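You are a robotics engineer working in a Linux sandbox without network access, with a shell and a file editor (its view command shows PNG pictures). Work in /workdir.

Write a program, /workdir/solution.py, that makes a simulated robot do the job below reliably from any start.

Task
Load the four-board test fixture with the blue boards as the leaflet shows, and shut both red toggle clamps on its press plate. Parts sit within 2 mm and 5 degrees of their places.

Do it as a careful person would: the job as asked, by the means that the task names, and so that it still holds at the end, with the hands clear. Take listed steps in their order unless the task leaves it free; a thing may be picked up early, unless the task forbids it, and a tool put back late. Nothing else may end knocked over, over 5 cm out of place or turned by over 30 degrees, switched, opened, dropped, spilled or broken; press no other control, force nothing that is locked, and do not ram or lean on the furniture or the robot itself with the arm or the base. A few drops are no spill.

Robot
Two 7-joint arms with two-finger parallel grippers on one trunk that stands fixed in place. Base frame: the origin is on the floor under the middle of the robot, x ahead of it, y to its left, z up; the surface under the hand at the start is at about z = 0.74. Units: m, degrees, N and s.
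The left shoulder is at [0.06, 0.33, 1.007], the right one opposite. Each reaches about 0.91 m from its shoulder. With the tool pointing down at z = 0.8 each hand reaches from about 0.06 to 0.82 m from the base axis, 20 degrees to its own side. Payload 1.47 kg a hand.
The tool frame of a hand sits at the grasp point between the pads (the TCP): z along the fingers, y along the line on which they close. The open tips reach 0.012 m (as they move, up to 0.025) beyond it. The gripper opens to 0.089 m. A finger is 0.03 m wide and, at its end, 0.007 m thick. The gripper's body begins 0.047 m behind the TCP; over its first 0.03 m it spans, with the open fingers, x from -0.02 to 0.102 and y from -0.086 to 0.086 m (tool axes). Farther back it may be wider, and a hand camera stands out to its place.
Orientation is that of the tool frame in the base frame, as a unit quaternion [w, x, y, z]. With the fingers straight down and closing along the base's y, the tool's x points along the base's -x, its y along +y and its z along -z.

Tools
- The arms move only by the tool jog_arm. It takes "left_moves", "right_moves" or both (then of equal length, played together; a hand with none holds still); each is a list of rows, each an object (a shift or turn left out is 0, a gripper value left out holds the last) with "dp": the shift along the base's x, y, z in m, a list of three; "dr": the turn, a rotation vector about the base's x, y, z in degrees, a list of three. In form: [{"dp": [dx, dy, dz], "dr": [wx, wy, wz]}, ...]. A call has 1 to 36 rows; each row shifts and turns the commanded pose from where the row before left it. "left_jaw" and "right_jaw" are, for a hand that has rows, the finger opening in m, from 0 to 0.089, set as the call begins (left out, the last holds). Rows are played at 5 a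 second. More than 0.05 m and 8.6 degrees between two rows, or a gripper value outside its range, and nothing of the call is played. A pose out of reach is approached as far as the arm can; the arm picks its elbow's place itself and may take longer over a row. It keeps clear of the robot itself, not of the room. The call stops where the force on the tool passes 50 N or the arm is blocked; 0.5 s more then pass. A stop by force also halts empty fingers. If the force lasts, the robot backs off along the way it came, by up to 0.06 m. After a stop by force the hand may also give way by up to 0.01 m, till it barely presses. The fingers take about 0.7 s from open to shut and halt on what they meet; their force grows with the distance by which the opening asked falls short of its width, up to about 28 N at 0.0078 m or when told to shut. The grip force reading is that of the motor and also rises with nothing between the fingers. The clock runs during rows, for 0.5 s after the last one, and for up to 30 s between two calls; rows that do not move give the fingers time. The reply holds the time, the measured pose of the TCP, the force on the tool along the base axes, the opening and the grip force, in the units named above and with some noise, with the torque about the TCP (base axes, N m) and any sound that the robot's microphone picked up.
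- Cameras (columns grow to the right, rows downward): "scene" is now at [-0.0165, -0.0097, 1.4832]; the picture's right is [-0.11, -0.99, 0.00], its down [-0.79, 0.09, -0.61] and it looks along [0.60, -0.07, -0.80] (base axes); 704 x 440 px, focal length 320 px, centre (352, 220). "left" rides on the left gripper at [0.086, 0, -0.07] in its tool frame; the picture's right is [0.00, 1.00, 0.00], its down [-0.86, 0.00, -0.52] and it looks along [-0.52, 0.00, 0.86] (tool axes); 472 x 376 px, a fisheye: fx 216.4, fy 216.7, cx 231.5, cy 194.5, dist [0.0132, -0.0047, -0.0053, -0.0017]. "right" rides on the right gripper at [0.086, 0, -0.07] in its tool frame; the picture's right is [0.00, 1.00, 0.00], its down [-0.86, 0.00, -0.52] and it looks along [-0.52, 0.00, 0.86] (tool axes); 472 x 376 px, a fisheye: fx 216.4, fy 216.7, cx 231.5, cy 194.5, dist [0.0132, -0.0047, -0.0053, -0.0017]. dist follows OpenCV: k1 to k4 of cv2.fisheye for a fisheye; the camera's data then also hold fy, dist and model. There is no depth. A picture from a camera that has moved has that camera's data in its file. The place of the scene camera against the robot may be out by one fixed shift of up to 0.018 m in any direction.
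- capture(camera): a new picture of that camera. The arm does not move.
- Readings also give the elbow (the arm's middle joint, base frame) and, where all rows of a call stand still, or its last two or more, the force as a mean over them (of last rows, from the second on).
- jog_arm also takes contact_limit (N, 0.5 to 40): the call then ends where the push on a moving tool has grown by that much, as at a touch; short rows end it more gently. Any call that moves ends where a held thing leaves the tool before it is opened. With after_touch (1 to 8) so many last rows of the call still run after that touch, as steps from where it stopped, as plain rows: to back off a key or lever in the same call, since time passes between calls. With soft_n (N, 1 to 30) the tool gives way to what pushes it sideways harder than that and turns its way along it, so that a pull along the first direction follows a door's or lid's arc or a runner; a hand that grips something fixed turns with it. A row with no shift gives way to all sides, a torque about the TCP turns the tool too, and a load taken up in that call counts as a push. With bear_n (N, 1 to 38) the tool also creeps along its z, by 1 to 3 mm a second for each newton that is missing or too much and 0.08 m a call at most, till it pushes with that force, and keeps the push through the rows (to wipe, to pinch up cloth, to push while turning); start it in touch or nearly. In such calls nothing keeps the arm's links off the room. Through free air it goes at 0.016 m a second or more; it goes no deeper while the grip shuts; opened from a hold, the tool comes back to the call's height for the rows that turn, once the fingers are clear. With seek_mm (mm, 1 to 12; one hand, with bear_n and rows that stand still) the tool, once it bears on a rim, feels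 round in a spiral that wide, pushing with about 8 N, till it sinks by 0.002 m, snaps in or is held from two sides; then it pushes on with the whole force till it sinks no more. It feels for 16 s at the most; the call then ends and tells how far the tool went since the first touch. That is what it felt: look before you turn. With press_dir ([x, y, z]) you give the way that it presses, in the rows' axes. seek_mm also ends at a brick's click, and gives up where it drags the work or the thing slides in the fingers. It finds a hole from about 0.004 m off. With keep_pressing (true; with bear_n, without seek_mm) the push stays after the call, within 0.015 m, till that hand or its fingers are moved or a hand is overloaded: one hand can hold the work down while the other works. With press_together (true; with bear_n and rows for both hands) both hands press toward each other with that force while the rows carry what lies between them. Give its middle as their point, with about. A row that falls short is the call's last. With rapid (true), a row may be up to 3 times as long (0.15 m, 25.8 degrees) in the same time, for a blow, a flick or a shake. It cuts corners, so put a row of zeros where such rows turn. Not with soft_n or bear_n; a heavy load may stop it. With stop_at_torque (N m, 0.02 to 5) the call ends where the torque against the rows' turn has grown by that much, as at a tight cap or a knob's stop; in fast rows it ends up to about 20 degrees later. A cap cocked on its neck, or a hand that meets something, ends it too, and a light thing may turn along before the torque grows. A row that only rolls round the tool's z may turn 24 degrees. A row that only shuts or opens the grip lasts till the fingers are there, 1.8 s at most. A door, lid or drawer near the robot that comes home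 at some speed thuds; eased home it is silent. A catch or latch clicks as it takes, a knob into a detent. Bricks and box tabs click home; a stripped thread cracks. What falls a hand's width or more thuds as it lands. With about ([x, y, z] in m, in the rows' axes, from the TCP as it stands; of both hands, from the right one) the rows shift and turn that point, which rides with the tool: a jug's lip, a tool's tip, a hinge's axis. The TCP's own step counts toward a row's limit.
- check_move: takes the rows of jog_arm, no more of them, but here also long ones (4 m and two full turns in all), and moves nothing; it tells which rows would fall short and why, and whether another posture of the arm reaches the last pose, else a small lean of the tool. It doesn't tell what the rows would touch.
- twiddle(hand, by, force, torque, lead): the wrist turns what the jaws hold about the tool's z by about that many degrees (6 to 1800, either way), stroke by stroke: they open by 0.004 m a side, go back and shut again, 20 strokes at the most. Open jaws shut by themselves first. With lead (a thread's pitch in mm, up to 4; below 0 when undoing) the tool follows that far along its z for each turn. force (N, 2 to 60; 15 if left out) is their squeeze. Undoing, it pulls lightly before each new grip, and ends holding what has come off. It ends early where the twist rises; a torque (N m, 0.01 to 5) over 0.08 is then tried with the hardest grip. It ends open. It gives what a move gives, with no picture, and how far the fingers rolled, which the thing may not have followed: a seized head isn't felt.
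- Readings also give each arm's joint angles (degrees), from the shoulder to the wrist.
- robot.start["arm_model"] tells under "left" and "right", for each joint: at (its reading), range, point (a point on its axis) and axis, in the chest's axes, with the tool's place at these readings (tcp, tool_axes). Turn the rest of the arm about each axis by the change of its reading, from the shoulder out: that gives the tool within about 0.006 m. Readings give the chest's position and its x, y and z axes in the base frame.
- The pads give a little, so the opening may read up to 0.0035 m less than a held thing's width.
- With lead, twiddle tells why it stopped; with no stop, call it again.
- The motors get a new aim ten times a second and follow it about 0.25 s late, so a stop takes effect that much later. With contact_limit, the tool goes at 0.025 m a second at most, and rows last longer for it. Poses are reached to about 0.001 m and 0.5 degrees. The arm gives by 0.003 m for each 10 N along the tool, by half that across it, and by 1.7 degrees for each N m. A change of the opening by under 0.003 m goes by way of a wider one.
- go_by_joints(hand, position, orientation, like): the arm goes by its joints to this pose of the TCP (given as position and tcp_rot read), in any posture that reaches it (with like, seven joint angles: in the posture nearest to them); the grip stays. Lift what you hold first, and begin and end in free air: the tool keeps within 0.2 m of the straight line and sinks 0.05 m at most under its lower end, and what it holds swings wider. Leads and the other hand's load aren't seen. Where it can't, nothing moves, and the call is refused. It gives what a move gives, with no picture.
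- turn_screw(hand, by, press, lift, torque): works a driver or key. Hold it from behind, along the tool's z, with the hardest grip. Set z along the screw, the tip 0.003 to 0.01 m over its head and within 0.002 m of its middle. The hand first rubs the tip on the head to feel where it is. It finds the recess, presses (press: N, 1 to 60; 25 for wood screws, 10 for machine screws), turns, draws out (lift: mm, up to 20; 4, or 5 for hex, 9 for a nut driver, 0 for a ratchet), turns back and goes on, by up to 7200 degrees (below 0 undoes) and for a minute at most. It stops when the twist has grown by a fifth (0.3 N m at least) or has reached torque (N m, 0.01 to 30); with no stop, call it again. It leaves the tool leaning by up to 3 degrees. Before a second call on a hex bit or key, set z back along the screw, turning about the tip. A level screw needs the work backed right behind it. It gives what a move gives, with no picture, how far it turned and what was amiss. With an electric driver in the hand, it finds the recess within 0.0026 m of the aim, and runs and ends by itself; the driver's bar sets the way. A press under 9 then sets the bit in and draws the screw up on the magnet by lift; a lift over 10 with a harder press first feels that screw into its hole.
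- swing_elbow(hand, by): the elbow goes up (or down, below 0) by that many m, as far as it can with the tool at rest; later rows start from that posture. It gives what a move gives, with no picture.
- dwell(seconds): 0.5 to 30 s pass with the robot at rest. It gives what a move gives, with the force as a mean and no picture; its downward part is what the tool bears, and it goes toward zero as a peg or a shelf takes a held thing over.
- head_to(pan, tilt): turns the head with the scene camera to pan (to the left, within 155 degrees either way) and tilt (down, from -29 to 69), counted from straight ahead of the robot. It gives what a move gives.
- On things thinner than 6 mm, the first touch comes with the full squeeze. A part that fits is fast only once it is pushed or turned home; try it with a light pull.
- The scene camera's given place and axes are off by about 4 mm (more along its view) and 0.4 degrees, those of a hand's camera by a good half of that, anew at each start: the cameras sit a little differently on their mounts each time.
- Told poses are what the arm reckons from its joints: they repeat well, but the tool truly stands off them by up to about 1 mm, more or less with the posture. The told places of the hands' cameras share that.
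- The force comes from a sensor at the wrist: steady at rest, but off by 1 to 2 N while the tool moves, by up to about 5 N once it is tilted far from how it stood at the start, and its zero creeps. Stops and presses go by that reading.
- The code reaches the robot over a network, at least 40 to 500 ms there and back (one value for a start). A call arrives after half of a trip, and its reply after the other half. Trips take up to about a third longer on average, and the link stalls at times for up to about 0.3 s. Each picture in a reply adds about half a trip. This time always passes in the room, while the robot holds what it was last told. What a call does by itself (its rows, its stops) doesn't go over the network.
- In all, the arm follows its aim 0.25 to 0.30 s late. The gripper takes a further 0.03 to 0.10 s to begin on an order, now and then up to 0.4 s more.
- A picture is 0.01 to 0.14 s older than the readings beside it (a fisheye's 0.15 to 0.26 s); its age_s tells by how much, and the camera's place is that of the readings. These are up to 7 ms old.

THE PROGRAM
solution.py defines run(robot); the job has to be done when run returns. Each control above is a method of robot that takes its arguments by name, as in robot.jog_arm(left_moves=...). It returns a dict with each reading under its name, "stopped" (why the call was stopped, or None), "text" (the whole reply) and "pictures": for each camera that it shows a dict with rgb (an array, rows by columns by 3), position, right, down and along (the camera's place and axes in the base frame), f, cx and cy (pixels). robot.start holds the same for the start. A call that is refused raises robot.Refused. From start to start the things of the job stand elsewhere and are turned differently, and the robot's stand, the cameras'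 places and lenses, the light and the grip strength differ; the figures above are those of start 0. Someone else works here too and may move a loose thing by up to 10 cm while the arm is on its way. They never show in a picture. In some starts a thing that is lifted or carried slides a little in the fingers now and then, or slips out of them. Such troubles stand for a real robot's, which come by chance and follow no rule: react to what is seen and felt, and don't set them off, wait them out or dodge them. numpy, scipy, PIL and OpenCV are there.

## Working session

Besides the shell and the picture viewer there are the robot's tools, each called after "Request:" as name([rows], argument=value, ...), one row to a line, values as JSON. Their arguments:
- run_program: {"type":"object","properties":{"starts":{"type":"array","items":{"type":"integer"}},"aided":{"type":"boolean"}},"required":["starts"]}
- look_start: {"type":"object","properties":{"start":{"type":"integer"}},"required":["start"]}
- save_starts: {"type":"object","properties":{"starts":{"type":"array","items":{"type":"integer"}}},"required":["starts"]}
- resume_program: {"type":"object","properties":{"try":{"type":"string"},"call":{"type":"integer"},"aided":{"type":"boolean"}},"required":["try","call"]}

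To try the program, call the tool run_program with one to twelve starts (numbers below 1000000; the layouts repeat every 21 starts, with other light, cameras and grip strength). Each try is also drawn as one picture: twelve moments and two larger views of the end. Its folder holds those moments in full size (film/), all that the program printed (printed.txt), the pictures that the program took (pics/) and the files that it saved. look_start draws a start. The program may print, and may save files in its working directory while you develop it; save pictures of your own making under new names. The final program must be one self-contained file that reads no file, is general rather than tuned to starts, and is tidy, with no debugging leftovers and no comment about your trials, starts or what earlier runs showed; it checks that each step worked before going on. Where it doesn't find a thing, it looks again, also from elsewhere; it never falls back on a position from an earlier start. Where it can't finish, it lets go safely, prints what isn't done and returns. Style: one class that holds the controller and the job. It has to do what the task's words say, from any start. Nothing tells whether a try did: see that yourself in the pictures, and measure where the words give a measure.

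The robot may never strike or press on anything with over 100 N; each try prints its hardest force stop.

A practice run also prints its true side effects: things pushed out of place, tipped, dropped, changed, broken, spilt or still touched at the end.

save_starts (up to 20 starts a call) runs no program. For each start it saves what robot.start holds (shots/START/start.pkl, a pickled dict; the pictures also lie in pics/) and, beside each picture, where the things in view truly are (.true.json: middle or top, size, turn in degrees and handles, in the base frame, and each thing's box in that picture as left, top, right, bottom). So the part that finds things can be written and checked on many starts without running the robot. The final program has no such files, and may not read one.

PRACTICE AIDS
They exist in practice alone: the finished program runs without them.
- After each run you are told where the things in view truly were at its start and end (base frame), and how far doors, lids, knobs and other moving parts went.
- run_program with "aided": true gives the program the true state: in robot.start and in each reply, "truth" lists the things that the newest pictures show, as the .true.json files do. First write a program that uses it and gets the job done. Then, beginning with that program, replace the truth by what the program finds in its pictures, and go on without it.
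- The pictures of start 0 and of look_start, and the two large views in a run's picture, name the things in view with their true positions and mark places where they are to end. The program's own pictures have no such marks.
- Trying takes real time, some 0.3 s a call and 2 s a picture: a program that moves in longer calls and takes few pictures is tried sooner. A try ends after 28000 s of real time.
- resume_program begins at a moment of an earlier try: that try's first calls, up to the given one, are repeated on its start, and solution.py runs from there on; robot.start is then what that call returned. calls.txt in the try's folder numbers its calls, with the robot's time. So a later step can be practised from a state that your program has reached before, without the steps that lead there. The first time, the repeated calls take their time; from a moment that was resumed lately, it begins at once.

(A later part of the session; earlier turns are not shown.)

```bash
cd /workdir && cat src/e_find.py && sed -n 1,300p src/f_job.py
```

```text
# ------------------------------------------------------------------ finding the parts

LYING = (0.01, 0.01, 0.002, 0.5, 0.5, 5)
LOOSE = (0.01, 0.01, 0.008, 10, 10, 5)
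TUMBLED = (0.015, 0.015, 0.015, 12, 12, 8)
STANDING = (0.003, 0.003, 0.001, 0.2, 0.2, 2)
FIXED = (0.0015, 0.0015, 0.0007, 0.15, 0.15, 0.4)
IN_HAND = (0.003, 0.003, 0.003, 4, 4, 3)
UPRIGHT = (0.002, 0.002, 0.0003, 0.1, 0.1, 0.01)
FALLEN = (0.004, 0.004, 0.006, 4, 4, 0.01)
PINCHED = (0.0002, 0.001, 0.002, 2, 0.2, 0.01)
SWUNG = (0.001, 0.0005, 0.0002, 0.3, 1.5, 0.01)
CELL = 0.003


def plan_view(view, height):
    """The picture as a map of the plane at this height: its points, and its colours against those of the mat."""
    points = np.stack(np.meshgrid(np.arange(0.1, 1.0, CELL), np.arange(-0.8, 0.8, CELL), [height]), -1)[:, :, 0]
    pixels = project(view, points)
    inside = in_picture(view, pixels)
    colours = sample(view.rgb, pixels)
    green = inside & (2 * colours[..., 1] - colours[..., 0] - colours[..., 2] > 0.12)
    mat = np.median(colours[green], 0) if green.any() else np.ones(3)
    return points, np.where(inside[..., None], colours / mat, 1.0)


def spread(mask, size):
    return cv2.GaussianBlur(mask.astype(np.float32), (0, 0), size / CELL)


def colour_spots(model, view, height, explained=()):
    """Places at this height where the colours suggest the part, the likeliest first; explained boxes hold boards."""
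    points, colours = plan_view(view, height)
    red, green, blue = np.moveaxis(colours / (colours.mean(2, keepdims=True) + 0.1), 2, 0)
    light = colours.mean(2)
    if model is BOARD:
        mask = ndimage.binary_closing((blue - green > 0.2) & (blue - red > 0.1), np.ones((11, 11)))
        mask[mask] = ~hidden(1.2 * points[mask] - 0.2 * view.frame[:3, 3], view.frame[:3, 3], explained)
        score = spread(mask, 0.016) - spread(mask, 0.05)
    elif model is NEST:
        brown = (red - green > 0.35) & (red - blue > 0.35)
        score = 3 * spread((light < 0.6) & (red - blue < 0.3), 0.012) * (spread(brown, 0.035) - 0.3)
    elif model is PLATE:
        pale = (blue - green > 0.04) & (blue - red > -0.04) & (blue - green < 0.3) & (light > 0.7)
        score = 4 * spread(light < 0.7, 0.018) * (spread(pale, 0.035) - 0.2)
    elif model is HOLDER:
        score = spread(light < 0.7, 0.016) - 1.5 * spread(light < 0.7, 0.05)
    else:
        redness = np.maximum(red - green - np.maximum(green - blue, 0), 0)
        score = spread(redness, 0.005) - spread(redness, 0.02)
    peaks = (score == ndimage.maximum_filter(score, 15)) & (score > 0.1)
    spots = points[peaks][np.argsort(-score[peaks])]
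    return spots[in_sight(view, spots)]


def settle(model, guesses, views, radius, freedom, blockers=(), tries=3, reaches=(3, 3, 2, 2, 1.5), besides=()):
    """The best fit near the guessed poses that is none of the poses besides."""
    def new(frame):
        return all(gap(frame, other)[0] > 0.008 for other in besides)

    starts = [frame for _, frame in sweep(model, guesses, views, radius, blockers) if new(frame)][:tries]
    fits = [fit(model, frame, views, freedom, reaches, blockers) for frame in starts]
    return max((found for found in fits if new(found.frame)), key=lambda found: found.quality,
               default=SimpleNamespace(frame=guesses[0], quality=0.0, count=0))


def varied(model, frame, view, rises, tilts, turns):
    """Poses of a part round this one: higher on the line of sight, tilted (each tilt every so many degrees), turned."""
    mark = apply(frame, model.mark * UP)
    sight = view.frame[:3, 3] - mark
    leans = [shift()] + [turn('z', a) @ turn('x', tilt) @ turn('z', -a)
                         for tilt, step in tilts for a in range(0, 360, step)]
    return [shift(*mark + sight * rise / sight[2]) @ tilted @ pose(rotation=frame[:3, :3]) @ turn('z', a)
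            @ shift(z=-model.mark) for rise in rises for tilted in leans for a in turns]


def settle_tumbled(model, frame, views, blockers, besides):
    """The best fit of a part whose height and tilt are known only roughly, from the first of the views."""
    fits = []
    for rise, tilt in ((0.018, 18), (0.008, 8)):
        guesses = varied(model, frame, views[0], (-rise, -rise / 2, 0, rise / 2, rise), [(tilt, 60)], (-5, 0, 5))
        fits.append(settle(model, guesses, views, 0.01, TUMBLED, blockers, 5, (4, 3, 3, 2, 2, 1.5), besides))
        best = max(fits, key=lambda found: found.quality)
        frame = best.frame
    return best


def wrong_side(board, view):
    """Whether the view shows the other side of a board at this pose: its middle is blue only underneath."""
    middle = [(x, y, 0) for x in (-0.007, 0, 0.007) for y in (-0.004, 0, 0.004)]
    red, _, blue = np.median(sample(view.rgb, project(view, apply(board, middle))), 0)
    return (blue - red > 0.33) == (apply(inverse(board), view.frame[:3, 3])[2] > 0)


def swung_post(frame, view):
    """The pose of a held post, swung in the fingers so that its end lies on the outermost edge of a darker shape."""
    shade = np.log(cv2.GaussianBlur(view.rgb.mean(2), (0, 0), 0.8) + 0.01)[..., None]

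    def swung(swing, skew):
        return frame @ shift(z=0.058) @ turn('y', swing) @ turn('x', skew) @ shift(z=-0.058)

    def steps(guess):
        """How much darker it is inside the post's end, and inside the two sides near it."""
        edges, pixels, across = visible_edges(POST, guess, view)
        if len(edges) < 4:
            return np.zeros(3)
        inside, outside, near, far = (sample(shade, pixels + t * across)[:, 0] for t in (-1.2, 1.2, 2, 4.4))
        end, side = edges[:, 2] < 0.001, (edges[:, 5] > 0.9) & (edges[:, 2] < 0.025)
        return np.array([(outside - inside)[part].mean() - max(0, (far - near)[part].mean()) if part.sum() > 3 else 0
                         for part in (end, side & (edges[:, 1] > 0), side & (edges[:, 1] < 0))])

    swings = np.arange(-15, 15.1, 0.5)
    ends = np.array([max(steps(swung(swing, skew))[0] for skew in (-3, 0, 3)) for swing in swings])
    lengths = np.array([np.linalg.norm(np.subtract(*project(view, apply(swung(swing, 0), [0 * UP, 0.066 * UP]))))
                        for swing in swings])
    shown = lengths * ((ends == ndimage.maximum_filter1d(ends, 7)) & (ends > 0.05))
    if shown.max() < 5:
        return swung(swings[np.argmin(np.abs(swings) + 20 * (lengths > 3))], 0)
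    guesses = [swung(swings[shown.argmax()] + more, skew) for more in (-0.5, 0, 0.5) for skew in np.arange(-6, 6.1, 0.5)]
    best = max(guesses, key=lambda guess: np.tanh(steps(guess) / 0.2).sum())
    return fit(POST, best, [view], SWUNG, (1.5, 1.5)).frame


def changed(before, after, points):
    """How surely the colour at these points differs between two pictures from one place, from 0 to 1."""
    old, new = (cv2.GaussianBlur(view.rgb, (0, 0), 1) for view in (before, after))
    slope = np.linalg.norm(np.gradient(old, axis=(0, 1)), axis=(0, 3))
    old, new = sample(np.dstack([old, slope]), project(before, points)), sample(new, project(after, points))
    return np.clip((np.linalg.norm(new - old[:, :3], axis=1) - 0.6 * old[:, 3] - 0.06) / 0.12, 0, 1)


def change_at(points, pairs, screens, explained):
    """How well the pairs of views agree that something new is at each point, apart from the explained boxes."""
    changes = np.array([changed(before, after, points) * in_picture(after, project(after, points))
                        for before, after in pairs])
    some, result = changes.max(0) > 0.2, np.zeros(len(points))
    shows = np.array([in_sight(after, points[some], screens)
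                      & ~hidden(2 * points[some] - after.frame[:3, 3], after.frame[:3, 3], explained)
                      for _, after in pairs])
    result[some] = (changes[:, some] * shows).sum(0) / (1 + shows.sum(0))
    return result


def post_leads(pairs, near, ground, screens, explained, step=0.005):
    """Yields, place by place and the likeliest first, poses of a post that fit what has changed within the pairs."""
    ticks = np.arange(-0.35, 0.35, step)
    grid = np.stack(np.meshgrid(near[0] + ticks, near[1] + ticks, BENCH_HEIGHT + np.arange(0, 0.11, step),
                                indexing='ij'), -1)
    volume = change_at(grid.reshape(-1, 3), pairs, screens, explained).reshape(grid.shape[:3])
    volume *= 1 - np.linalg.norm((grid - near)[..., :2], axis=-1)
    ends = ground(grid[:, :, 0].reshape(-1, 3)) + 0.005 * UP
    ways = [UP] + [(turn('z', a) @ turn('y', tilt))[:3, 2] for tilt in (90, 70, 50) for a in range(0, 360, 10)]
    while True:
        leads = []
        for way in ways:
            spots = ends[:, None] + np.outer(np.linspace(0.002, 0.066, 9), way)
            score = ndimage.map_coordinates(volume, (spots - grid[0, 0, 0]).T / step, order=1).mean(0)
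            score -= 0.05 * (0.1 < way[2] < 0.9)
            leads += [(score[k], post_along(ends[k] + way * (POST_LENGTH / 2 - 0.005 * way[2]), way))
                      for k in np.argpartition(-score, 3)[:3]]
        leads = [frame for _, frame in sorted(leads, key=lambda lead: -lead[0])]
        place = post_middle(leads[0])
        leads = [frame for frame in leads if np.linalg.norm(post_middle(frame) - place) < 0.03]
        yield leads[:20] + [frame for frame in leads[20:] if lean(frame) < 1][:1]
        volume[np.linalg.norm(grid - place, axis=-1) < 0.04] *= 0.3


def is_steel(frame, views, screens):
    """Whether the body of a post at this pose shows in the views, and is neither brown nor blue."""
    axis = apply(frame, np.outer(np.linspace(0.005, 0.062, 20), UP))
    colours = np.vstack([sample(view.rgb, project(view, axis))[in_sight(view, axis, screens)] for view in views])
    return len(colours) > 10 and -0.35 < np.median(colours[:, 0] - colours[:, 2]) < 0.28


# ------------------------------------------------------------------ the controller and the job

HANDS = ('left', 'right')
WIDE = 0.089
CLOSE_UP = 0.14
MOST_STEPS, MOST_TROUBLES, MOST_SEARCH_VIEWS = 100, 20, 70
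TRIALS = [shift()] * 3 + [shift(*size * turn('z', a)[:2, 0]) for size in (0.0013, 0.0026) for a in (0, 180, 90, 270)]
PARKING = {hand: shift(0.34, side * 0.35, 1.06) @ turn('x', 180) for hand, side in zip(HANDS, (1, -1))}
ROUND_THE_BENCH = [(0, -0.22), (-0.28, -0.25), (-0.42, -0.1), (-0.27, 0.03), (0, 0), (0.27, 0.05), (0.42, -0.1),
                   (0.28, -0.25)]


class FixtureLoader:
    """Loads the fixture with one hand at a time while the other is parked. A step that fails raises RuntimeError."""

    def __init__(self, robot):
        self.robot, self.readings = robot, robot.start
        chest = pose(robot.start['chest position'], np.array(robot.start['chest axes'], float).T)
        self.arms = {hand: make_arm(robot.start['arm_model'][hand], chest) for hand in HANDS}
        self.mounts = {camera: np.eye(4) for camera in (*HANDS, 'scene')}
        self.aims = {hand: self.tool(hand) for hand in HANDS}
        self.trails = {hand: [] for hand in HANDS}
        self.heard = ''
        self.hand = None
        self.held = None
        self.fixture = None
        self.fixture_by = {}
        self.levers = {side: CLAMP_OPEN for side in SIDES}
        self.things = []
        self.lost = []
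        self.overviews = {}
        self.head_view = None
        self.searched = []
        self.references = []
        self.surveyed = []
        self.inspected = True

    # ---- readings and moves

    def call(self, control, **arguments):
        try:
            reply = getattr(self.robot, control)(**arguments)
        except self.robot.Refused as refusal:
            raise RuntimeError(f'{control} was refused: {refusal}') from refusal
        if 'left_position' in reply:
            self.readings = reply
        self.heard += str(reply.get('heard', ''))
        return reply

    def tool(self, hand=None):
        hand = hand or self.hand
        w, x, y, z = self.readings[f'{hand}_tcp_rot']
        return pose(self.readings[f'{hand}_position'], Rotation.from_quat((x, y, z, w)).as_matrix())

    def width(self, hand=None):
        return self.readings[f'{hand or self.hand}_grip_width']

    def force(self):
        return np.array(self.readings[f'{self.hand}_contact_force'], float)

    def joints(self):
        return np.array(self.readings[f'{self.hand}_joint angles'], float)

    def play(self, poses, jaw=None, **options):
        """Moves the working hand through the poses, one a row; tells why it stopped early, or None.

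        Rows count from the commanded pose, which is tracked here: it is steadier than the measured one.
        """
        hand = self.hand
        if jaw is not None:
            options[f'{hand}_jaw'] = jaw
        for first in range(0, len(poses), 36):
            part = poses[first:first + 36]
            options[f'{hand}_moves'] = [{'dp': (b[:3, 3] - a[:3, 3]).tolist(), 'dr': rotation_between(a, b).tolist()}
                                        for a, b in zip([self.aims[hand], *part], part)]
            stopped = self.call('jog_arm', **options)['stopped']
            astray = stopped or 'bear_n' in options or gap(part[-1], self.tool())[0] > 0.01
            self.aims[hand] = self.tool() if astray else part[-1]
            if self.held and self.width() < self.held.grasp.width - 0.007:
                thing, self.held = self.held, None
                thing.frame = self.tool() @ thing.in_hand
                self.lose(thing)
                raise RuntimeError(f'the {thing.model.name} slipped out of the fingers')
            if astray:
                return stopped or 'it fell short'
        return None

    def move(self, *goals, step=0.02, **options):
        """Moves the working hand on straight lines through the goals, with a short rest at each."""
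        poses = []
        for a, b in zip([self.aims[self.hand], *goals], goals):
            count = int(np.ceil(max(gap(a, b)[0] / step, gap(a, b)[1] / 5, 1e-6)))
            poses += [blend(a, b, (k + 1) / count) for k in range(count)] + [b]
        return self.play(poses, **options)

    def set_jaw(self, opening):
        self.play([self.aims[self.hand]] * 2, opening)

    def trim(self):
        """Lets the next move make up for a part of what the tool stands off its commanded pose."""
        self.aims[self.hand] = blend(self.aims[self.hand], self.tool(), 0.5)

    def raise_elbow(self):
        self.call('swing_elbow', hand=self.hand, by=0.15)
        self.aims[self.hand] = self.tool()

    def reset_posture(self, hand):
        x, y, z, w = Rotation.from_matrix(PARKING[hand][:3, :3]).as_quat()
        self.call('go_by_joints', hand=hand, position=PARKING[hand][:3, 3].tolist(), orientation=[w, x, y, z],
                  like=solve(self.arm(hand), [PARKING[hand]])[0][0].tolist())
        self.aims[hand] = self.tool(hand)

    def use(self, hand):
        """Makes this the working hand (or none), after parking the one that worked before."""
        if self.hand not in (hand, None):
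            self.travel(PARKING[self.hand], WIDE)
            if np.abs(solve(self.arm(), [PARKING[self.hand]])[0][0] - self.joints()).max() > 20:
                self.reset_posture(self.hand)
        self.hand = hand
        if hand in self.fixture_by:
            self.adopt(self.fixture_by[hand])

    def adopt(self, fixture):
        """Takes this as the fixture's pose and moves all that is known along: each arm reckons a little differently."""
        for thing in (*self.things, self.head_view):
            thing.frame = fixture @ inverse(self.fixture) @ thing.frame
        self.fixture, self.mounts['scene'] = fixture, inverse(self.head_view.told) @ self.head_view.frame

    # ---- what is in the way

    def known(self, model):
        return [thing for thing in self.things if thing.model is model]

    def poses(self, model):
        return [thing.frame for thing in self.known(model)]

    def missing(self, model):
        return len(self.known(model)) < model.count

    def on_fixture(self, thing):
        return clearance(thing.frame, solid(thing.model.bulk, wire=True), solid(placed(self.fixture, [LOAD_SPACE]))) < 0

    def clamps(self, without=None):
        boxes = []
        for side, angle in self.levers.items():
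            boxes += clamp_boxes(side, angle < CLAMP_OPEN / 2)
            if side != without:
                boxes += placed(lever_frame(side, angle), LEVER.bulk)
        return placed(self.fixture, boxes)

    def bulks(self, without=None):
        return [body for thing in self.things if thing is not without for body in placed(thing.frame, thing.model.bulk)]

    def room(self, hand, without=None, lever=None):
        parked = placed(PARKING[HANDS[hand == 'left']], [box(0.13, 0.13, (-0.45, 0.04))])
        return solid(placed(self.fixture, STATION) + self.clamps(lever) + self.bulks(without or self.held) + parked)

    def arm(self, hand=None):
        """The hand's arm, with the fence and the tops of the things that its links have to keep off."""
        fence, peaks = -1.0, np.zeros((1, 3))
        if self.fixture is not None:
            fence = apply(self.fixture, (FENCE_DISTANCE, 0, 0))[1]
            peaks = np.array([apply(middle, half * UP) for middle, half in self.clamps() + self.bulks(self.held)])
        return SimpleNamespace(**vars(self.arms[hand or self.hand]), fence=fence, peaks=peaks)

    def screens(self, thing=None):
        """The boxes that may hide this thing, or the fixture, from a camera."""
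        return self.clamps() + placed(self.fixture, [CORE]) + self.bulks(thing)

    def floor(self):
        """The height above which a hand travels; it is greater while a part may stand anywhere."""
        return self.fixture[2, 3] + (0.085 if self.lost else 0.033)

    def way(self, hand, start, goal, width, thing=None, in_hand=None):
        """Rows of poses for this hand with this load, or None. A post is not carried along the fixture's back edge."""
        arm, room = self.arm(hand), self.room(hand, thing)
        if thing is None:
            return route(arm, start, goal, gripper(width), room, self.floor())
        behind = (inverse(self.fixture) @ start)[1, 3] - BUSHES[0][1]
        detour = -behind * self.fixture[:3, 1] if thing.model is POST and behind > 0.015 else None
        return route(arm, start, goal, gripper(width, placed(in_hand, thing.model.bulk)), room, self.floor(), in_hand,
                     0.01 if thing.model is POST else 0.02, detour)

    def way_back(self, goal, width):
        """Rows that take the empty hand back along its last way till it is free to go to the goal, and there."""
        hand, body, room = self.hand, gripper(width), self.room(self.hand)
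        back = self.trails[hand][::-1]
        rows = [blend(self.aims[hand], tool, k / 6) for tool in back[:1] for k in range(1, 6)] + back
        for count, tool in enumerate(rows, 1):
            if clearance(tool, body, room) < 0:
                break
            onward = self.way(hand, tool, goal, width) if count % 5 == 0 else None
            if onward:
                return rows[:count] + onward
        return None

    def travel(self, goal, jaw=None):
        """Takes the working hand round everything to the goal, raising its elbow where that would stray."""
        hand, arm, width = self.hand, self.arm(), max(self.width(), jaw or 0)
        rows = self.way(hand, self.aims[hand], goal, width, self.held, self.held and self.held.in_hand)
        if rows is None and not self.held:
            rows = self.way_back(goal, width)
        if rows is None:
            raise RuntimeError(f'the {hand} hand has no clear way')
        self.trails[hand] = rows

        def easy_rows():
            return np.r_[leeway(arm, follow(arm, self.joints(), rows)).min(1) < -10, True].argmax()

        while rows:
            if easy_rows() < min(len(rows), 3):
                self.raise_elbow()
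            count = max(1, easy_rows())
            stopped = self.play(rows[:count], jaw)
            if stopped:
                raise RuntimeError(f'the {hand} hand did not get there: {stopped}')
            rows = rows[count:]
        now, upright = leeway(arm, np.array([self.joints(), solve(arm, [goal])[0][0]])).min(1)
        if now < min(10, upright - 10):
            self.raise_elbow()
        if gap(self.tool(), goal)[0] > 0.006:
            raise RuntimeError(f'the {hand} hand did not get there')
        self.trim()

    # ---- looking

    def view_of(self, camera, picture):
        blockers = []
        for hand in HANDS:
            own = finger_boxes(self.width(hand)) + PALM
            blockers += placed(self.tool(hand), own if hand == camera else own + WRIST, 0.0015)
        return make_view(picture, self.mounts[camera], blockers)

    def capture(self, camera=None):
        camera = camera or self.hand
        if self.held:
            self.held.frame = self.tool() @ self.held.in_hand
        return self.view_of(camera, self.call('capture', camera=camera)['pictures'][camera])

    def look_at(self, point, distance, hands=HANDS, unlike=(), slant=0):
        """A picture of the point from the easiest free place that differs from those of the given views."""
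        options, body = [], gripper(WIDE)
        floor, screens = self.floor() if distance > CLOSE_UP else BENCH_HEIGHT, self.screens()
        aways = [distance] if distance > CLOSE_UP else distance + 0.025 * np.arange(4)
        leans = [(0, tilt) for tilt in (-15, 0, 15, 30, 45)]
        leans += [(swing, tilt) for swing in (-70, -35, 35, 70) for tilt in (20, 40) if slant]
        for hand in hands:
            arm, room = self.arm(hand), self.room(hand)
            outward = heading(pose(rotation=np.outer(point - arm.shoulder, (1, 0, 0))))
            tools = [viewpoint(point, away, turn('z', outward + swing) @ turn('y', 180 - tilt) @ turn('z', roll))
                     for away in aways for swing, tilt in leans for roll in range(30, 331, 30)]
            for tool, strain in zip(tools, solve(arm, tools)[1]):
                if np.isfinite(strain) and clearance(tool, body, room) > 0.018 and underside(tool, body) > floor:
                    eye, (way, angle) = tool @ CAMERA, gap(self.tool(hand), tool)
                    steepness = np.degrees(np.arccos(unit(eye[:3, 3] - point)[2])) - slant
                    cost = strain + 2 * way + angle / 200 + (steepness / (25 if slant else 45)) ** 2
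                    cost += 0.7 * (hand != self.hand) + 3 * hidden(point[None] + 0.02 * UP, eye[:3, 3], screens)[0]
                    cost += 30 * (np.linalg.norm(eye[:3, 3] - point) - distance)
                    for apart, turned in (gap(eye, view.frame) for view in unlike):
                        cost += 6 * max(0, 1 - apart / distance) if slant else 3 * (turned < 75 and apart < 0.8 * distance)
                    options.append((cost, hand, tool))
        for _, hand, tool in sorted(options, key=lambda option: option[0])[:10]:
            if self.way(hand, self.tool(hand), tool, WIDE):
                self.use(hand)
                self.travel(tool, WIDE)
                return self.capture()
        return None

    def look_round(self, point, distance, slant, hands=HANDS):
        """Up to three pictures of the point, from different sides and at about this slant."""
        views = []
        for _ in range(3):
            views += filter(None, [self.look_at(point, distance, hands, views, slant)])
        return views

    def find_fixture(self):
        """Finds the fixture roughly by its two red levers."""
        for pan, tilt in ((0, 48), (-12, 40), (12, 40), (0, 58)):
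            self.call('head_to', pan=pan, tilt=tilt)
            view = self.capture('scene')
            grip = apply(lever_frame(1, CLAMP_OPEN), 0.0625 * UP)
            spots = colour_spots(LEVER, view, FIXTURE_TOP + grip[2])[:14]
            fits = []
            for left, right in ((a, b) for a in spots for b in spots if abs(a[1] - b[1] - 2 * grip[0]) < 0.04):
                angle = np.degrees(np.arctan2(*(right - left)[1::-1]))
                guesses = [shift(*(left + right)[:2] / 2, FIXTURE_TOP) @ turn('z', angle + a) for a in range(-4, 5, 2)]
                fits.append(settle(FIXTURE, guesses, [view], 0.02, LYING))
            best = max(fits, key=lambda found: found.quality, default=None)
            if best and best.quality > 0.3:
                self.fixture, self.head_view = best.frame, view
                return
        raise RuntimeError('the fixture was not found')

    def find_leaflet(self, views):
        """Finds the leaflet that stands behind the fixture, so as to keep clear of it."""
        self.things = [thing for thing in self.things if thing.model is not LEAFLET]
        guesses = [self.fixture @ shift(x, 0.125, -FIXTURE_HEIGHT) @ turn('z', angle)
                   for x in np.arange(-0.16, 0.17, 0.08) for angle in range(-10, 11, 2)]
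```

```bash
cd /workdir && sed -n 300,680p src/f_job.py
```

```text
                   for x in np.arange(-0.16, 0.17, 0.08) for angle in range(-10, 11, 2)]
        found = settle(LEAFLET, guesses, views, 0.042, LYING, self.screens())
        self.things.append(SimpleNamespace(model=LEAFLET, frame=found.frame, seat=None))

    def calibrate(self, hand):
        """Measures the fixture from several sides, and with it the true place of the hand's camera on its mount."""
        views, places = [], []
        for away in (0.26, 0.2, 0.24, 0.28, 0.22, 0.25):
            view = self.look_at(self.fixture[:3, 3], away, [hand], views)
            if view is None:
                continue
            guesses = [self.fixture @ turn('z', angle) for angle in range(-3, 4)]
            found = settle(FIXTURE, guesses, [view], 0.016 if views else 0.03, (0.01, 0.01, 0.01, 0.5, 0.5, 3), tries=5)
            if found.quality < 0.75:
                continue
            if not views:
                self.adopt(shift(*found.frame[:2, 3], FIXTURE_TOP) @ turn('z', heading(found.frame)))
            views.append(view)
            places.append(found.frame[:3, 3] - self.fixture[:3, 3])
            if len(views) >= 3:
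                slopes = np.vstack([np.c_[np.eye(3)[:, :2], -view.told[:3, :3]] for view in views])
                x, y, *mount = np.linalg.solve(slopes.T @ slopes + 0.03 * np.eye(5), slopes.T @ np.ravel(places))
                for view in views:
                    view.frame = view.told @ pose(mount)
                found = fit(FIXTURE, shift(x, y) @ self.fixture, views, (0.005, 0.005, 3e-5, 0.005, 0.005, 1),
                            (3, 3, 2, 2, 1.5), mount_freedom=(0.004, 0.004, 0.004, 0.5, 0.5, 0.5))
                if found.quality > 0.85:
                    self.adopt(found.frame)
                    self.fixture_by[hand], self.mounts[hand] = found.frame, pose(mount) @ found.mount
                    for view in views:
                        view.frame = view.told @ self.mounts[hand]
                    return views
        raise RuntimeError(f'the {hand} camera does not show the fixture clearly')

    # ---- searching for parts

    def lose(self, thing):
        self.things = [other for other in self.things if other is not thing]
        self.lost.append(thing)

    def note(self, model, frame):
        """Adds a thing that was found; the posts come with their holder."""
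        self.things.append(SimpleNamespace(model=model, frame=frame, seat=None))
        if not self.missing(model):
            self.lost = [thing for thing in self.lost if thing.model is not model]
        if model is HOLDER:
            for socket in SOCKETS:
                self.note(POST, frame @ socket)

    def leads(self, model, view):
        """Places on the bench where the view suggests a part of this kind that is not yet known."""
        explained = [body for frame in self.poses(BOARD) for body in placed(frame, BOARD.bulk, 0.003)]
        spots = colour_spots(model, view, self.fixture[2, 3] - FIXTURE_HEIGHT + model.mark, explained)
        spots = spots[~hidden(spots, view.frame[:3, 3], self.clamps() + placed(self.poses(LEAFLET)[0], LEAFLET.bulk))]
        on_bench = (np.abs(apply(inverse(self.fixture @ BENCH[0]), spots)[:, :2]) < BENCH[1][:2]).all(1)
        return spots[on_bench] - model.mark * UP

    def spot(self, view, models=(BOARD, NEST, PLATE, HOLDER)):
        """Notes the parts of these kinds that the view shows lying flat on the bench and that were not known."""
        for model in models:
            for place in self.leads(model, view)[:8] if self.missing(model) else ():
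                taken = [body for thing in self.known(model) for body in placed(thing.frame, model.bulk)]
                taken += [] if model is BOARD else placed(self.fixture, STATION[1:]) + self.bulks()
                if not self.missing(model) or under(place, taken, 0.006):
                    continue
                found = settle(model, [shift(*place) @ turn('z', a) for a in model.turns], [view], 0.024,
                               LOOSE if model is BOARD else LYING, self.screens(), besides=self.poses(model))
                if (found.quality > (0.8 if model is HOLDER else 0.55) and found.count > 40
                        and not (model is BOARD and wrong_side(found.frame, view))):
                    self.note(model, found.frame)

    def spot_tumbled(self, view, model, near):
        """Notes a part of this kind that lies anyhow near this place, if it shows from other sides too."""
        spots = [spot for spot in self.leads(model, view) if np.linalg.norm(spot[:2] - near[:2]) < 0.2]
        screens = self.clamps() + placed(self.fixture, [CORE])
        for spot, rest in ((spot, rest) for spot in spots[:2] for rest in model.rests if self.missing(model)):
            guesses = varied(model, shift(*spot) @ pose(rotation=rest[:3, :3]), view, (0.005, 0.03, 0.055),
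                             [(20, 60), (42, 30)], range(0, 360, 15))
            found = settle(model, guesses, [view], 0.026, TUMBLED, screens, 12, (8, 6, 4, 3, 3, 2, 2, 1.5),
                           self.poses(model))
            found = settle_tumbled(model, found.frame, [view], screens, self.poses(model))
            middle = apply(found.frame, model.mark * UP)
            if (found.quality < 0.5 or found.count < 40 or middle[2] < self.ground(middle)[2] - 0.012
                    or (model is BOARD and wrong_side(found.frame, view))):
                continue
            views = [view, *self.look_round(middle, 0.25, 30)]
            found = settle_tumbled(model, found.frame, views, screens, self.poses(model))
            if found.quality > 0.55 and found.count > 120:
                self.note(model, found.frame)

    def search(self, model):
        """Looks for the missing parts of this kind: where they were last, where the head sees some, then all over."""
        last = [np.r_[thing.frame[:2, 3], BENCH_HEIGHT + 0.02] for thing in self.lost if thing.model is model][-1:]

        def places():
            yield from last * 2
            self.use(None)
            yield from self.leads(model, self.capture('scene'))[:4]
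            yield from apply(self.fixture, [(x, y, -FIXTURE_HEIGHT) for x, y in ROUND_THE_BENCH])

        for count, place in enumerate(places() if self.missing(model) else ()):
            view = self.look_at(place, 0.26, unlike=self.searched)
            if view:
                self.searched.append(view)
                self.spot(view)
                if model is not HOLDER and (last or count > 3):
                    self.spot_tumbled(view, model, place)
            if not self.missing(model):
                break

    def ground(self, points):
        """The points of the bench or of the fixture's top that lie under these."""
        beside = (np.abs(apply(inverse(self.fixture), points)[..., :2]) > BODY[1][:2] - 0.003).any(-1)
        return points * (1, 1, 0) + np.multiply.outer(self.fixture[2, 3] - FIXTURE_HEIGHT * beside, UP)

    def post_holes(self):
        """The poses of a post in the holder's sockets and in the bushes."""
        return ([holder.frame @ socket for holder in self.known(HOLDER) for socket in SOCKETS]
                + [self.fixture @ seat for seat in POST.seats])

    def examine_post(self, guesses):
        """Looks from close by for a post at about these poses, and notes it if it is there."""
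        middle = post_middle(guesses[0])
        thing = SimpleNamespace(model=POST, frame=guesses[0], seat=None)
        self.things.append(thing)
        try:
            views = self.look_round(middle, CLOSE_UP, 45 - lean(guesses[0]) / 3.6)
        finally:
            self.things.pop()
        guesses = guesses + [hole for hole in self.post_holes() if gap(hole, guesses[0])[0] < 0.03]
        guesses += [frame @ END_FOR_END for frame in guesses if lean(frame) > 45]
        found = views and settle(POST, guesses, views, 0.014, FALLEN, self.screens(), 6, (4, 3, 3, 2, 2, 1.5),
                                 self.poses(POST))
        if not found or found.quality < 0.38 or found.count < 40 or not is_steel(found.frame, views, self.screens()):
            return
        middle, way = post_middle(found.frame), found.frame[:3, 2]
        holes = [k for k, hole in enumerate(self.post_holes()) if np.linalg.norm(post_middle(hole) - middle) < 0.004]
        if lean(found.frame) < 10:
            self.note(POST, self.post_holes()[holes[0]] if holes else shift(*self.ground(middle)))
            self.things[-1].seat = holes[0] - len(SOCKETS) if holes and holes[0] >= len(SOCKETS) else None
        elif abs(way[2]) < 0.12 and middle[2] - self.ground(middle)[2] < 0.011:
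            self.note(POST, post_along(self.ground(middle) + 0.005 * UP, unit(way * (1, 1, 0))))
        else:
            self.note(POST, found.frame)

    def look_again(self):
        """Takes the pictures of the survey anew; gives pairs of the old and the new one."""
        pairs = []
        self.use('right')
        for before in self.references:
            if self.way(self.hand, self.tool(), before.told @ inverse(CAMERA), WIDE):
                self.travel(before.told @ inverse(CAMERA), WIDE)
                pairs.append((before, self.capture()))
        self.use(None)
        return pairs + [(self.head_view, self.capture('scene'))]

    def moved_since_survey(self):
        """The boxes in which things were at the survey and are no longer, or the other way round."""
        now = [(thing.model, thing.frame) for thing in self.things]
        return [body for these, those in ((now, self.surveyed), (self.surveyed, now)) for model, frame in these
                if not any(kind is model and gap(frame, other)[0] < 0.005 for kind, other in those)
                for body in placed(frame, model.bulk, 0.0025)]

    def search_post(self):
        """Looks for a lost post: where it last lay, in the empty holes, and where the scene has changed."""
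        posts = self.poses(POST)
        last = [thing.frame for thing in self.lost if thing.model is POST][-1]

        def leads():
            if underside(last, solid(POST.bulk)) < self.ground(post_middle(last))[2] + 0.008:
                yield [last]
            pairs = self.look_again()
            for hole in self.post_holes():
                if all(gap(hole, post)[0] > 0.008 for post in posts) and fit(
                        POST, hole, [after for _, after in pairs], FIXED, (2, 1.5), self.screens()).quality > 0.4:
                    yield [hole]
            yield from post_leads(pairs, post_middle(last), self.ground, self.screens(), self.moved_since_survey())

        for _, guesses in zip(range(6), leads()):
            self.examine_post(guesses)
            if len(self.known(POST)) > len(posts):
                break

    # ---- checking the parts

    def measure(self, thing, views, freedom, radius, changes=(np.eye(4),)):
        """The thing's pose in the views, near where it is thought to be; None if it does not show there."""
        guesses = [thing.frame @ change for change in changes]
        found = settle(thing.model, guesses, views, radius, freedom, self.screens(thing))
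        return found.frame if found.quality > 0.5 and found.count > 20 else None

    def shows_post(self, post, view):
        return bool(view) and fit(POST, post.frame, [view], FIXED, (2, 1.5), self.screens(post)).quality > 0.45

    def seats_in(self, model, view):
        """The seats for this kind of part as the view shows them, else as last seen; the boards' go with the nest."""
        base = self.known(NEST)[0] if model is BOARD else SimpleNamespace(model=FIXTURE, frame=self.fixture)
        found = fit(base.model, base.frame, [view], FIXED, (2, 2, 1.5, 1.5), self.screens(base))
        shown = found.quality > 0.5 and found.quality * found.count > 20
        return [(found if shown else base).frame @ seat for seat in model.seats]

    def check_seat(self, thing, view):
        """Measures the thing and notes the seat in which it sits, if any; False if the view does not tell."""
        frame = self.measure(thing, [view], IN_HAND, 0.005)
        if frame is None:
            return False
        misses = [(*(frame - seat)[:3, 3], gap(frame, seat)[1]) for seat in self.seats_in(thing.model, view)]
        fits = [np.hypot(x, y) < 0.0017 and abs(z) < 0.0022 and angle < 2.5 for x, y, z, angle in misses]
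        thing.frame, thing.seat = frame, fits.index(True) if any(fits) else None
        return True

    def confirm_seats(self, things):
        """Looks at the things from up to three sides till each is seen in a seat; one that never shows is lost."""
        views, seen = [], []
        while things and len(views) < 3:
            views.append(self.look_at(self.fixture[:3, 3], 0.21, unlike=views))
            if views[-1] is None:
                raise RuntimeError('there is no place from which to look at the fixture')
            seen += [thing for thing in things if self.check_seat(thing, views[-1])]
            things = [thing for thing in things if thing.seat is None or all(thing is not other for other in seen)]
        for thing in things:
            if all(thing is not other for other in seen):
                self.lose(thing)

    def inspect(self):
        """Checks anew what is in the fixture; a press plate that lies on it amiss is laid aside first."""
        for plate in filter(self.on_fixture, self.known(PLATE)):
            if gap(plate.frame, self.fixture @ PLATE.seats[0])[0] < 0.006:
                self.confirm_seats([plate])
            if plate.seat is None and self.known(PLATE) and not self.shift_to(plate, self.free_spots(plate)[:60:4]):
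                self.lose(plate)
                raise RuntimeError('there is no way to grasp the press plate')
        if not self.lost and not any(map(self.on_fixture, self.known(PLATE))):
            self.confirm_seats([thing for thing in self.known(NEST) + self.known(BOARD) if any(
                gap(thing.frame, self.fixture @ seat)[0] < 0.005 for seat in thing.model.seats)])
        self.inspected = not self.lost

    # ---- planning a grasp

    def holds(self, hand, model, frames, offsets, usable=True):
        """The tool's poses for each pose, grasp and spin of the part, and what each costs the arm over the offsets."""
        tools = np.array([[[frame @ spin @ grasp.tool for spin in model.spins] for grasp in model.grasps]
                          for frame in frames])
        flat = tools.reshape(-1, 4, 4)
        slant = np.degrees(np.arccos(np.clip(-flat[:, 2, 2], -1, 1)))
        tips = [[(x * 0.015, y * (grasp.opening / 2 + 0.007), finger_reach(grasp.opening), 1) for x in SIDES for y in SIDES]
                for grasp in model.grasps]
        above = np.einsum('fgsk,gtk->fgst', tools[..., 2, :], tips).min(3) > self.fixture[2, 3] - FIXTURE_HEIGHT
        strain = np.where((slant < 66) & (above & usable).ravel(), 0, np.inf)
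        for offset in (np.zeros(3), *offsets):
            able = np.isfinite(strain)
            if able.any():
                further = solve(self.arm(hand), shift(*self.fixture[:3, :3] @ offset) @ flat[able])[1]
                strain[able] = np.maximum(strain[able], further)
        return tools, (strain + (slant / 50) ** 2).reshape(tools.shape[:3])

    def plan(self, thing, goals, entry):
        """The best hand and grasp for taking the thing to one of the goals; None if there is none."""
        model, options, best = thing.model, [], None
        for hand in HANDS:
            room = self.room(hand, thing)
            takes, take_cost = self.holds(hand, model, [thing.frame], [HOVER * UP])
            gives, give_cost = self.holds(hand, model, goals, entry, np.isfinite(take_cost.min(2, keepdims=True)))
            costs = take_cost.min(2) + give_cost.min(2) + [grasp.cost for grasp in model.grasps] + 0.4 * (hand != self.hand)
            options += [SimpleNamespace(cost=costs[g, k], hand=hand, room=room, goal=g, thing=thing, grasp=model.grasps[k],
                                        takes=(takes[0, k], take_cost[0, k]), gives=(gives[g, k], give_cost[g, k]))
                        for g, k in np.argwhere(np.isfinite(costs))]
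        for option in sorted(options, key=lambda option: option.cost):
            if best and option.cost >= best.cost:
                break
            self.detail(option, thing, entry)
            if (option.cost < (best.cost if best else np.inf)
                    and self.way(option.hand, option.exit[-1], option.before, option.grasp.width, thing, option.in_hand)
                    and self.way(option.hand, self.tool(option.hand), option.above, option.grasp.opening)):
                best = option
        return best

    def detail(self, option, thing, entry):
        """Chooses an option's poses at both ends, and adds to its cost for coming near other things."""
        model, body, room = thing.model, gripper(option.grasp.opening), option.room
        steps = [shift(*self.fixture[:3, :3] @ offset) for offset in entry]

        def easiest(tools, strains, steps):
            spares = [min(clearance(step @ tool, body, room) for step in steps) if np.isfinite(strain) else 0
                      for tool, strain in zip(tools, strains)]
            costs = strains - strains.min() + [tightness(spare) for spare in spares]
            option.cost += costs.min()
            return tools[costs.argmin()]

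        option.take = easiest(*option.takes, [shift(), shift(z=HOVER / 2)] if model is POST else [shift()])
        option.give = easiest(*option.gives, [shift(), *steps])
        option.before, option.in_hand = steps[0] @ option.give, inverse(option.grasp.tool)
        option.cost += (gap(self.tool(option.hand), option.take)[1] + gap(option.take, option.give)[1]) / 400
        if not np.isfinite(option.cost):
            return
        x, y, _ = apply(inverse(self.fixture), thing.frame[:3, 3])
        between_clamps = (model is NEST or model is PLATE) and abs(x) < 0.02 and y > -0.085
        if between_clamps or (model is POST and lean(thing.frame) < 45):
            way = UP
        else:
            way, spare = way_out(option.take, gripper(option.grasp.opening, placed(option.in_hand, model.bulk)), room, HOVER)
            option.cost += min(tightness(spare), 3) + 0.3 * np.linalg.norm(way[:2])
        option.cost += tightness(way_out(option.take, body, room, HOVER, [way])[1])
        option.above = shift(*way * HOVER) @ option.take
        option.exit = [option.above]
        if between_clamps:
            front, over = (self.fixture @ model.seats[0] @ shift(*offset) for offset in model.entry)
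            raised = shift(z=max(0, over[2, 3] - thing.frame[2, 3]) / 2) @ thing.frame
            option.exit = [frame @ inverse(option.in_hand) for frame in (raised, over @ shift(y=min(y, 0)), front)]
            option.cost += solve(self.arm(option.hand), option.exit)[1].max()

    # ---- picking and placing

    def relocate(self, thing):
        """Measures a loose thing anew from close by; a tilted one may show better from other sides."""
        views, changes = [self.capture()], [turn('z', a) for a in (-4, 0, 4, 176, 180, 184)]
        frame = self.measure(thing, views, LOOSE, 0.01, changes)
        if frame is None and lean(thing.frame) > 8:
            tool, opening = self.aims[self.hand], self.width()
            views += self.look_round(thing.frame[:3, 3], 0.25, 30, [self.hand])
            frame = self.measure(thing, views[1:] or views, LOOSE, 0.01, changes)
            if frame is not None:
                self.travel(tool, min(opening, WIDE))
        if frame is None:
            self.lose(thing)
            self.spot(views[0], [thing.model])
            raise RuntimeError(f'the {thing.model.name} is no longer where it was')
        lowest = underside(frame, solid(thing.model.bulk))
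        thing.frame = shift(z=max(0, self.fixture[2, 3] - FIXTURE_HEIGHT - lowest)) @ frame

    def pick(self, plan):
        """Goes over the thing and takes it up; False if it lies too differently for the plan."""
        thing, name = plan.thing, plan.thing.model.name
        thing.frame = plan.take @ plan.in_hand
        self.use(plan.hand)
        self.travel(plan.above, plan.grasp.opening)
        if thing.model is not POST:
            self.relocate(thing)
        take = thing.frame @ inverse(plan.in_hand)
        above = take @ inverse(plan.take) @ plan.above
        if (gap(take, plan.take)[0] > 0.012 or gap(take, plan.take)[1] > 8
                or clearance(take, gripper(plan.grasp.opening), self.room(self.hand, thing)) < 0.0005):
            return False
        if self.move(blend(take, above, 0.75), take, step=0.005, contact_limit=6):
            if gap(self.tool(), take)[0] > 0.004:
                self.move(above)
                self.lose(thing)
                raise RuntimeError(f'the fingers met something on the way to the {name}')
            self.move(shift(z=0.0015) @ self.tool())
        self.set_jaw(0 if plan.grasp.width < 0.03 else plan.grasp.width - 0.012)
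        if not -0.0045 < self.width() - plan.grasp.width < 0.0025:
            self.set_jaw(plan.grasp.opening)
            self.move(above)
            self.lose(thing)
            raise RuntimeError(f'the fingers missed the {name}')
        thing.in_hand = inverse(self.tool()) @ thing.frame
        thing.in_hand[1, 3] = plan.in_hand[1, 3]
        thing.grasp, thing.seat, self.held = plan.grasp, None, thing
        way_off = [above] if len(plan.exit) == 1 else [tool @ plan.in_hand @ inverse(thing.in_hand) for tool in plan.exit]
        if self.move(*way_off, step=0.005, contact_limit=20):
            self.move(take, step=0.005, contact_limit=8)
            self.release()
            raise RuntimeError(f'the {name} is stuck')
        if thing.model is POST and lean(thing.frame) > 45 and plan.grasp.width < POST_LENGTH:
            self.look_at_post_end()
        return True

    def look_at_held(self):
        """A picture, and from it how the held thing sits in the fingers, in which it may have slid and swung."""
        thing, view = self.held, self.capture()
        if thing.model is not POST:
            changes = [inverse(thing.frame) @ shift(z=-sag) @ self.tool() @ turn('y', swing) @ thing.in_hand
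                       for sag in (0, 0.005, 0.01, 0.015) for swing in (-6, 0, 6)]
            frame = self.measure(thing, [view], IN_HAND, 0.005, changes)
            if frame is not None:
                thing.frame, thing.in_hand = frame, inverse(self.tool()) @ frame
        return view

    def look_at_post_end(self):
        """Sees how a post that was taken up lying sits in the fingers, and which of its ends shows."""
        thing, view = self.held, self.capture()
```

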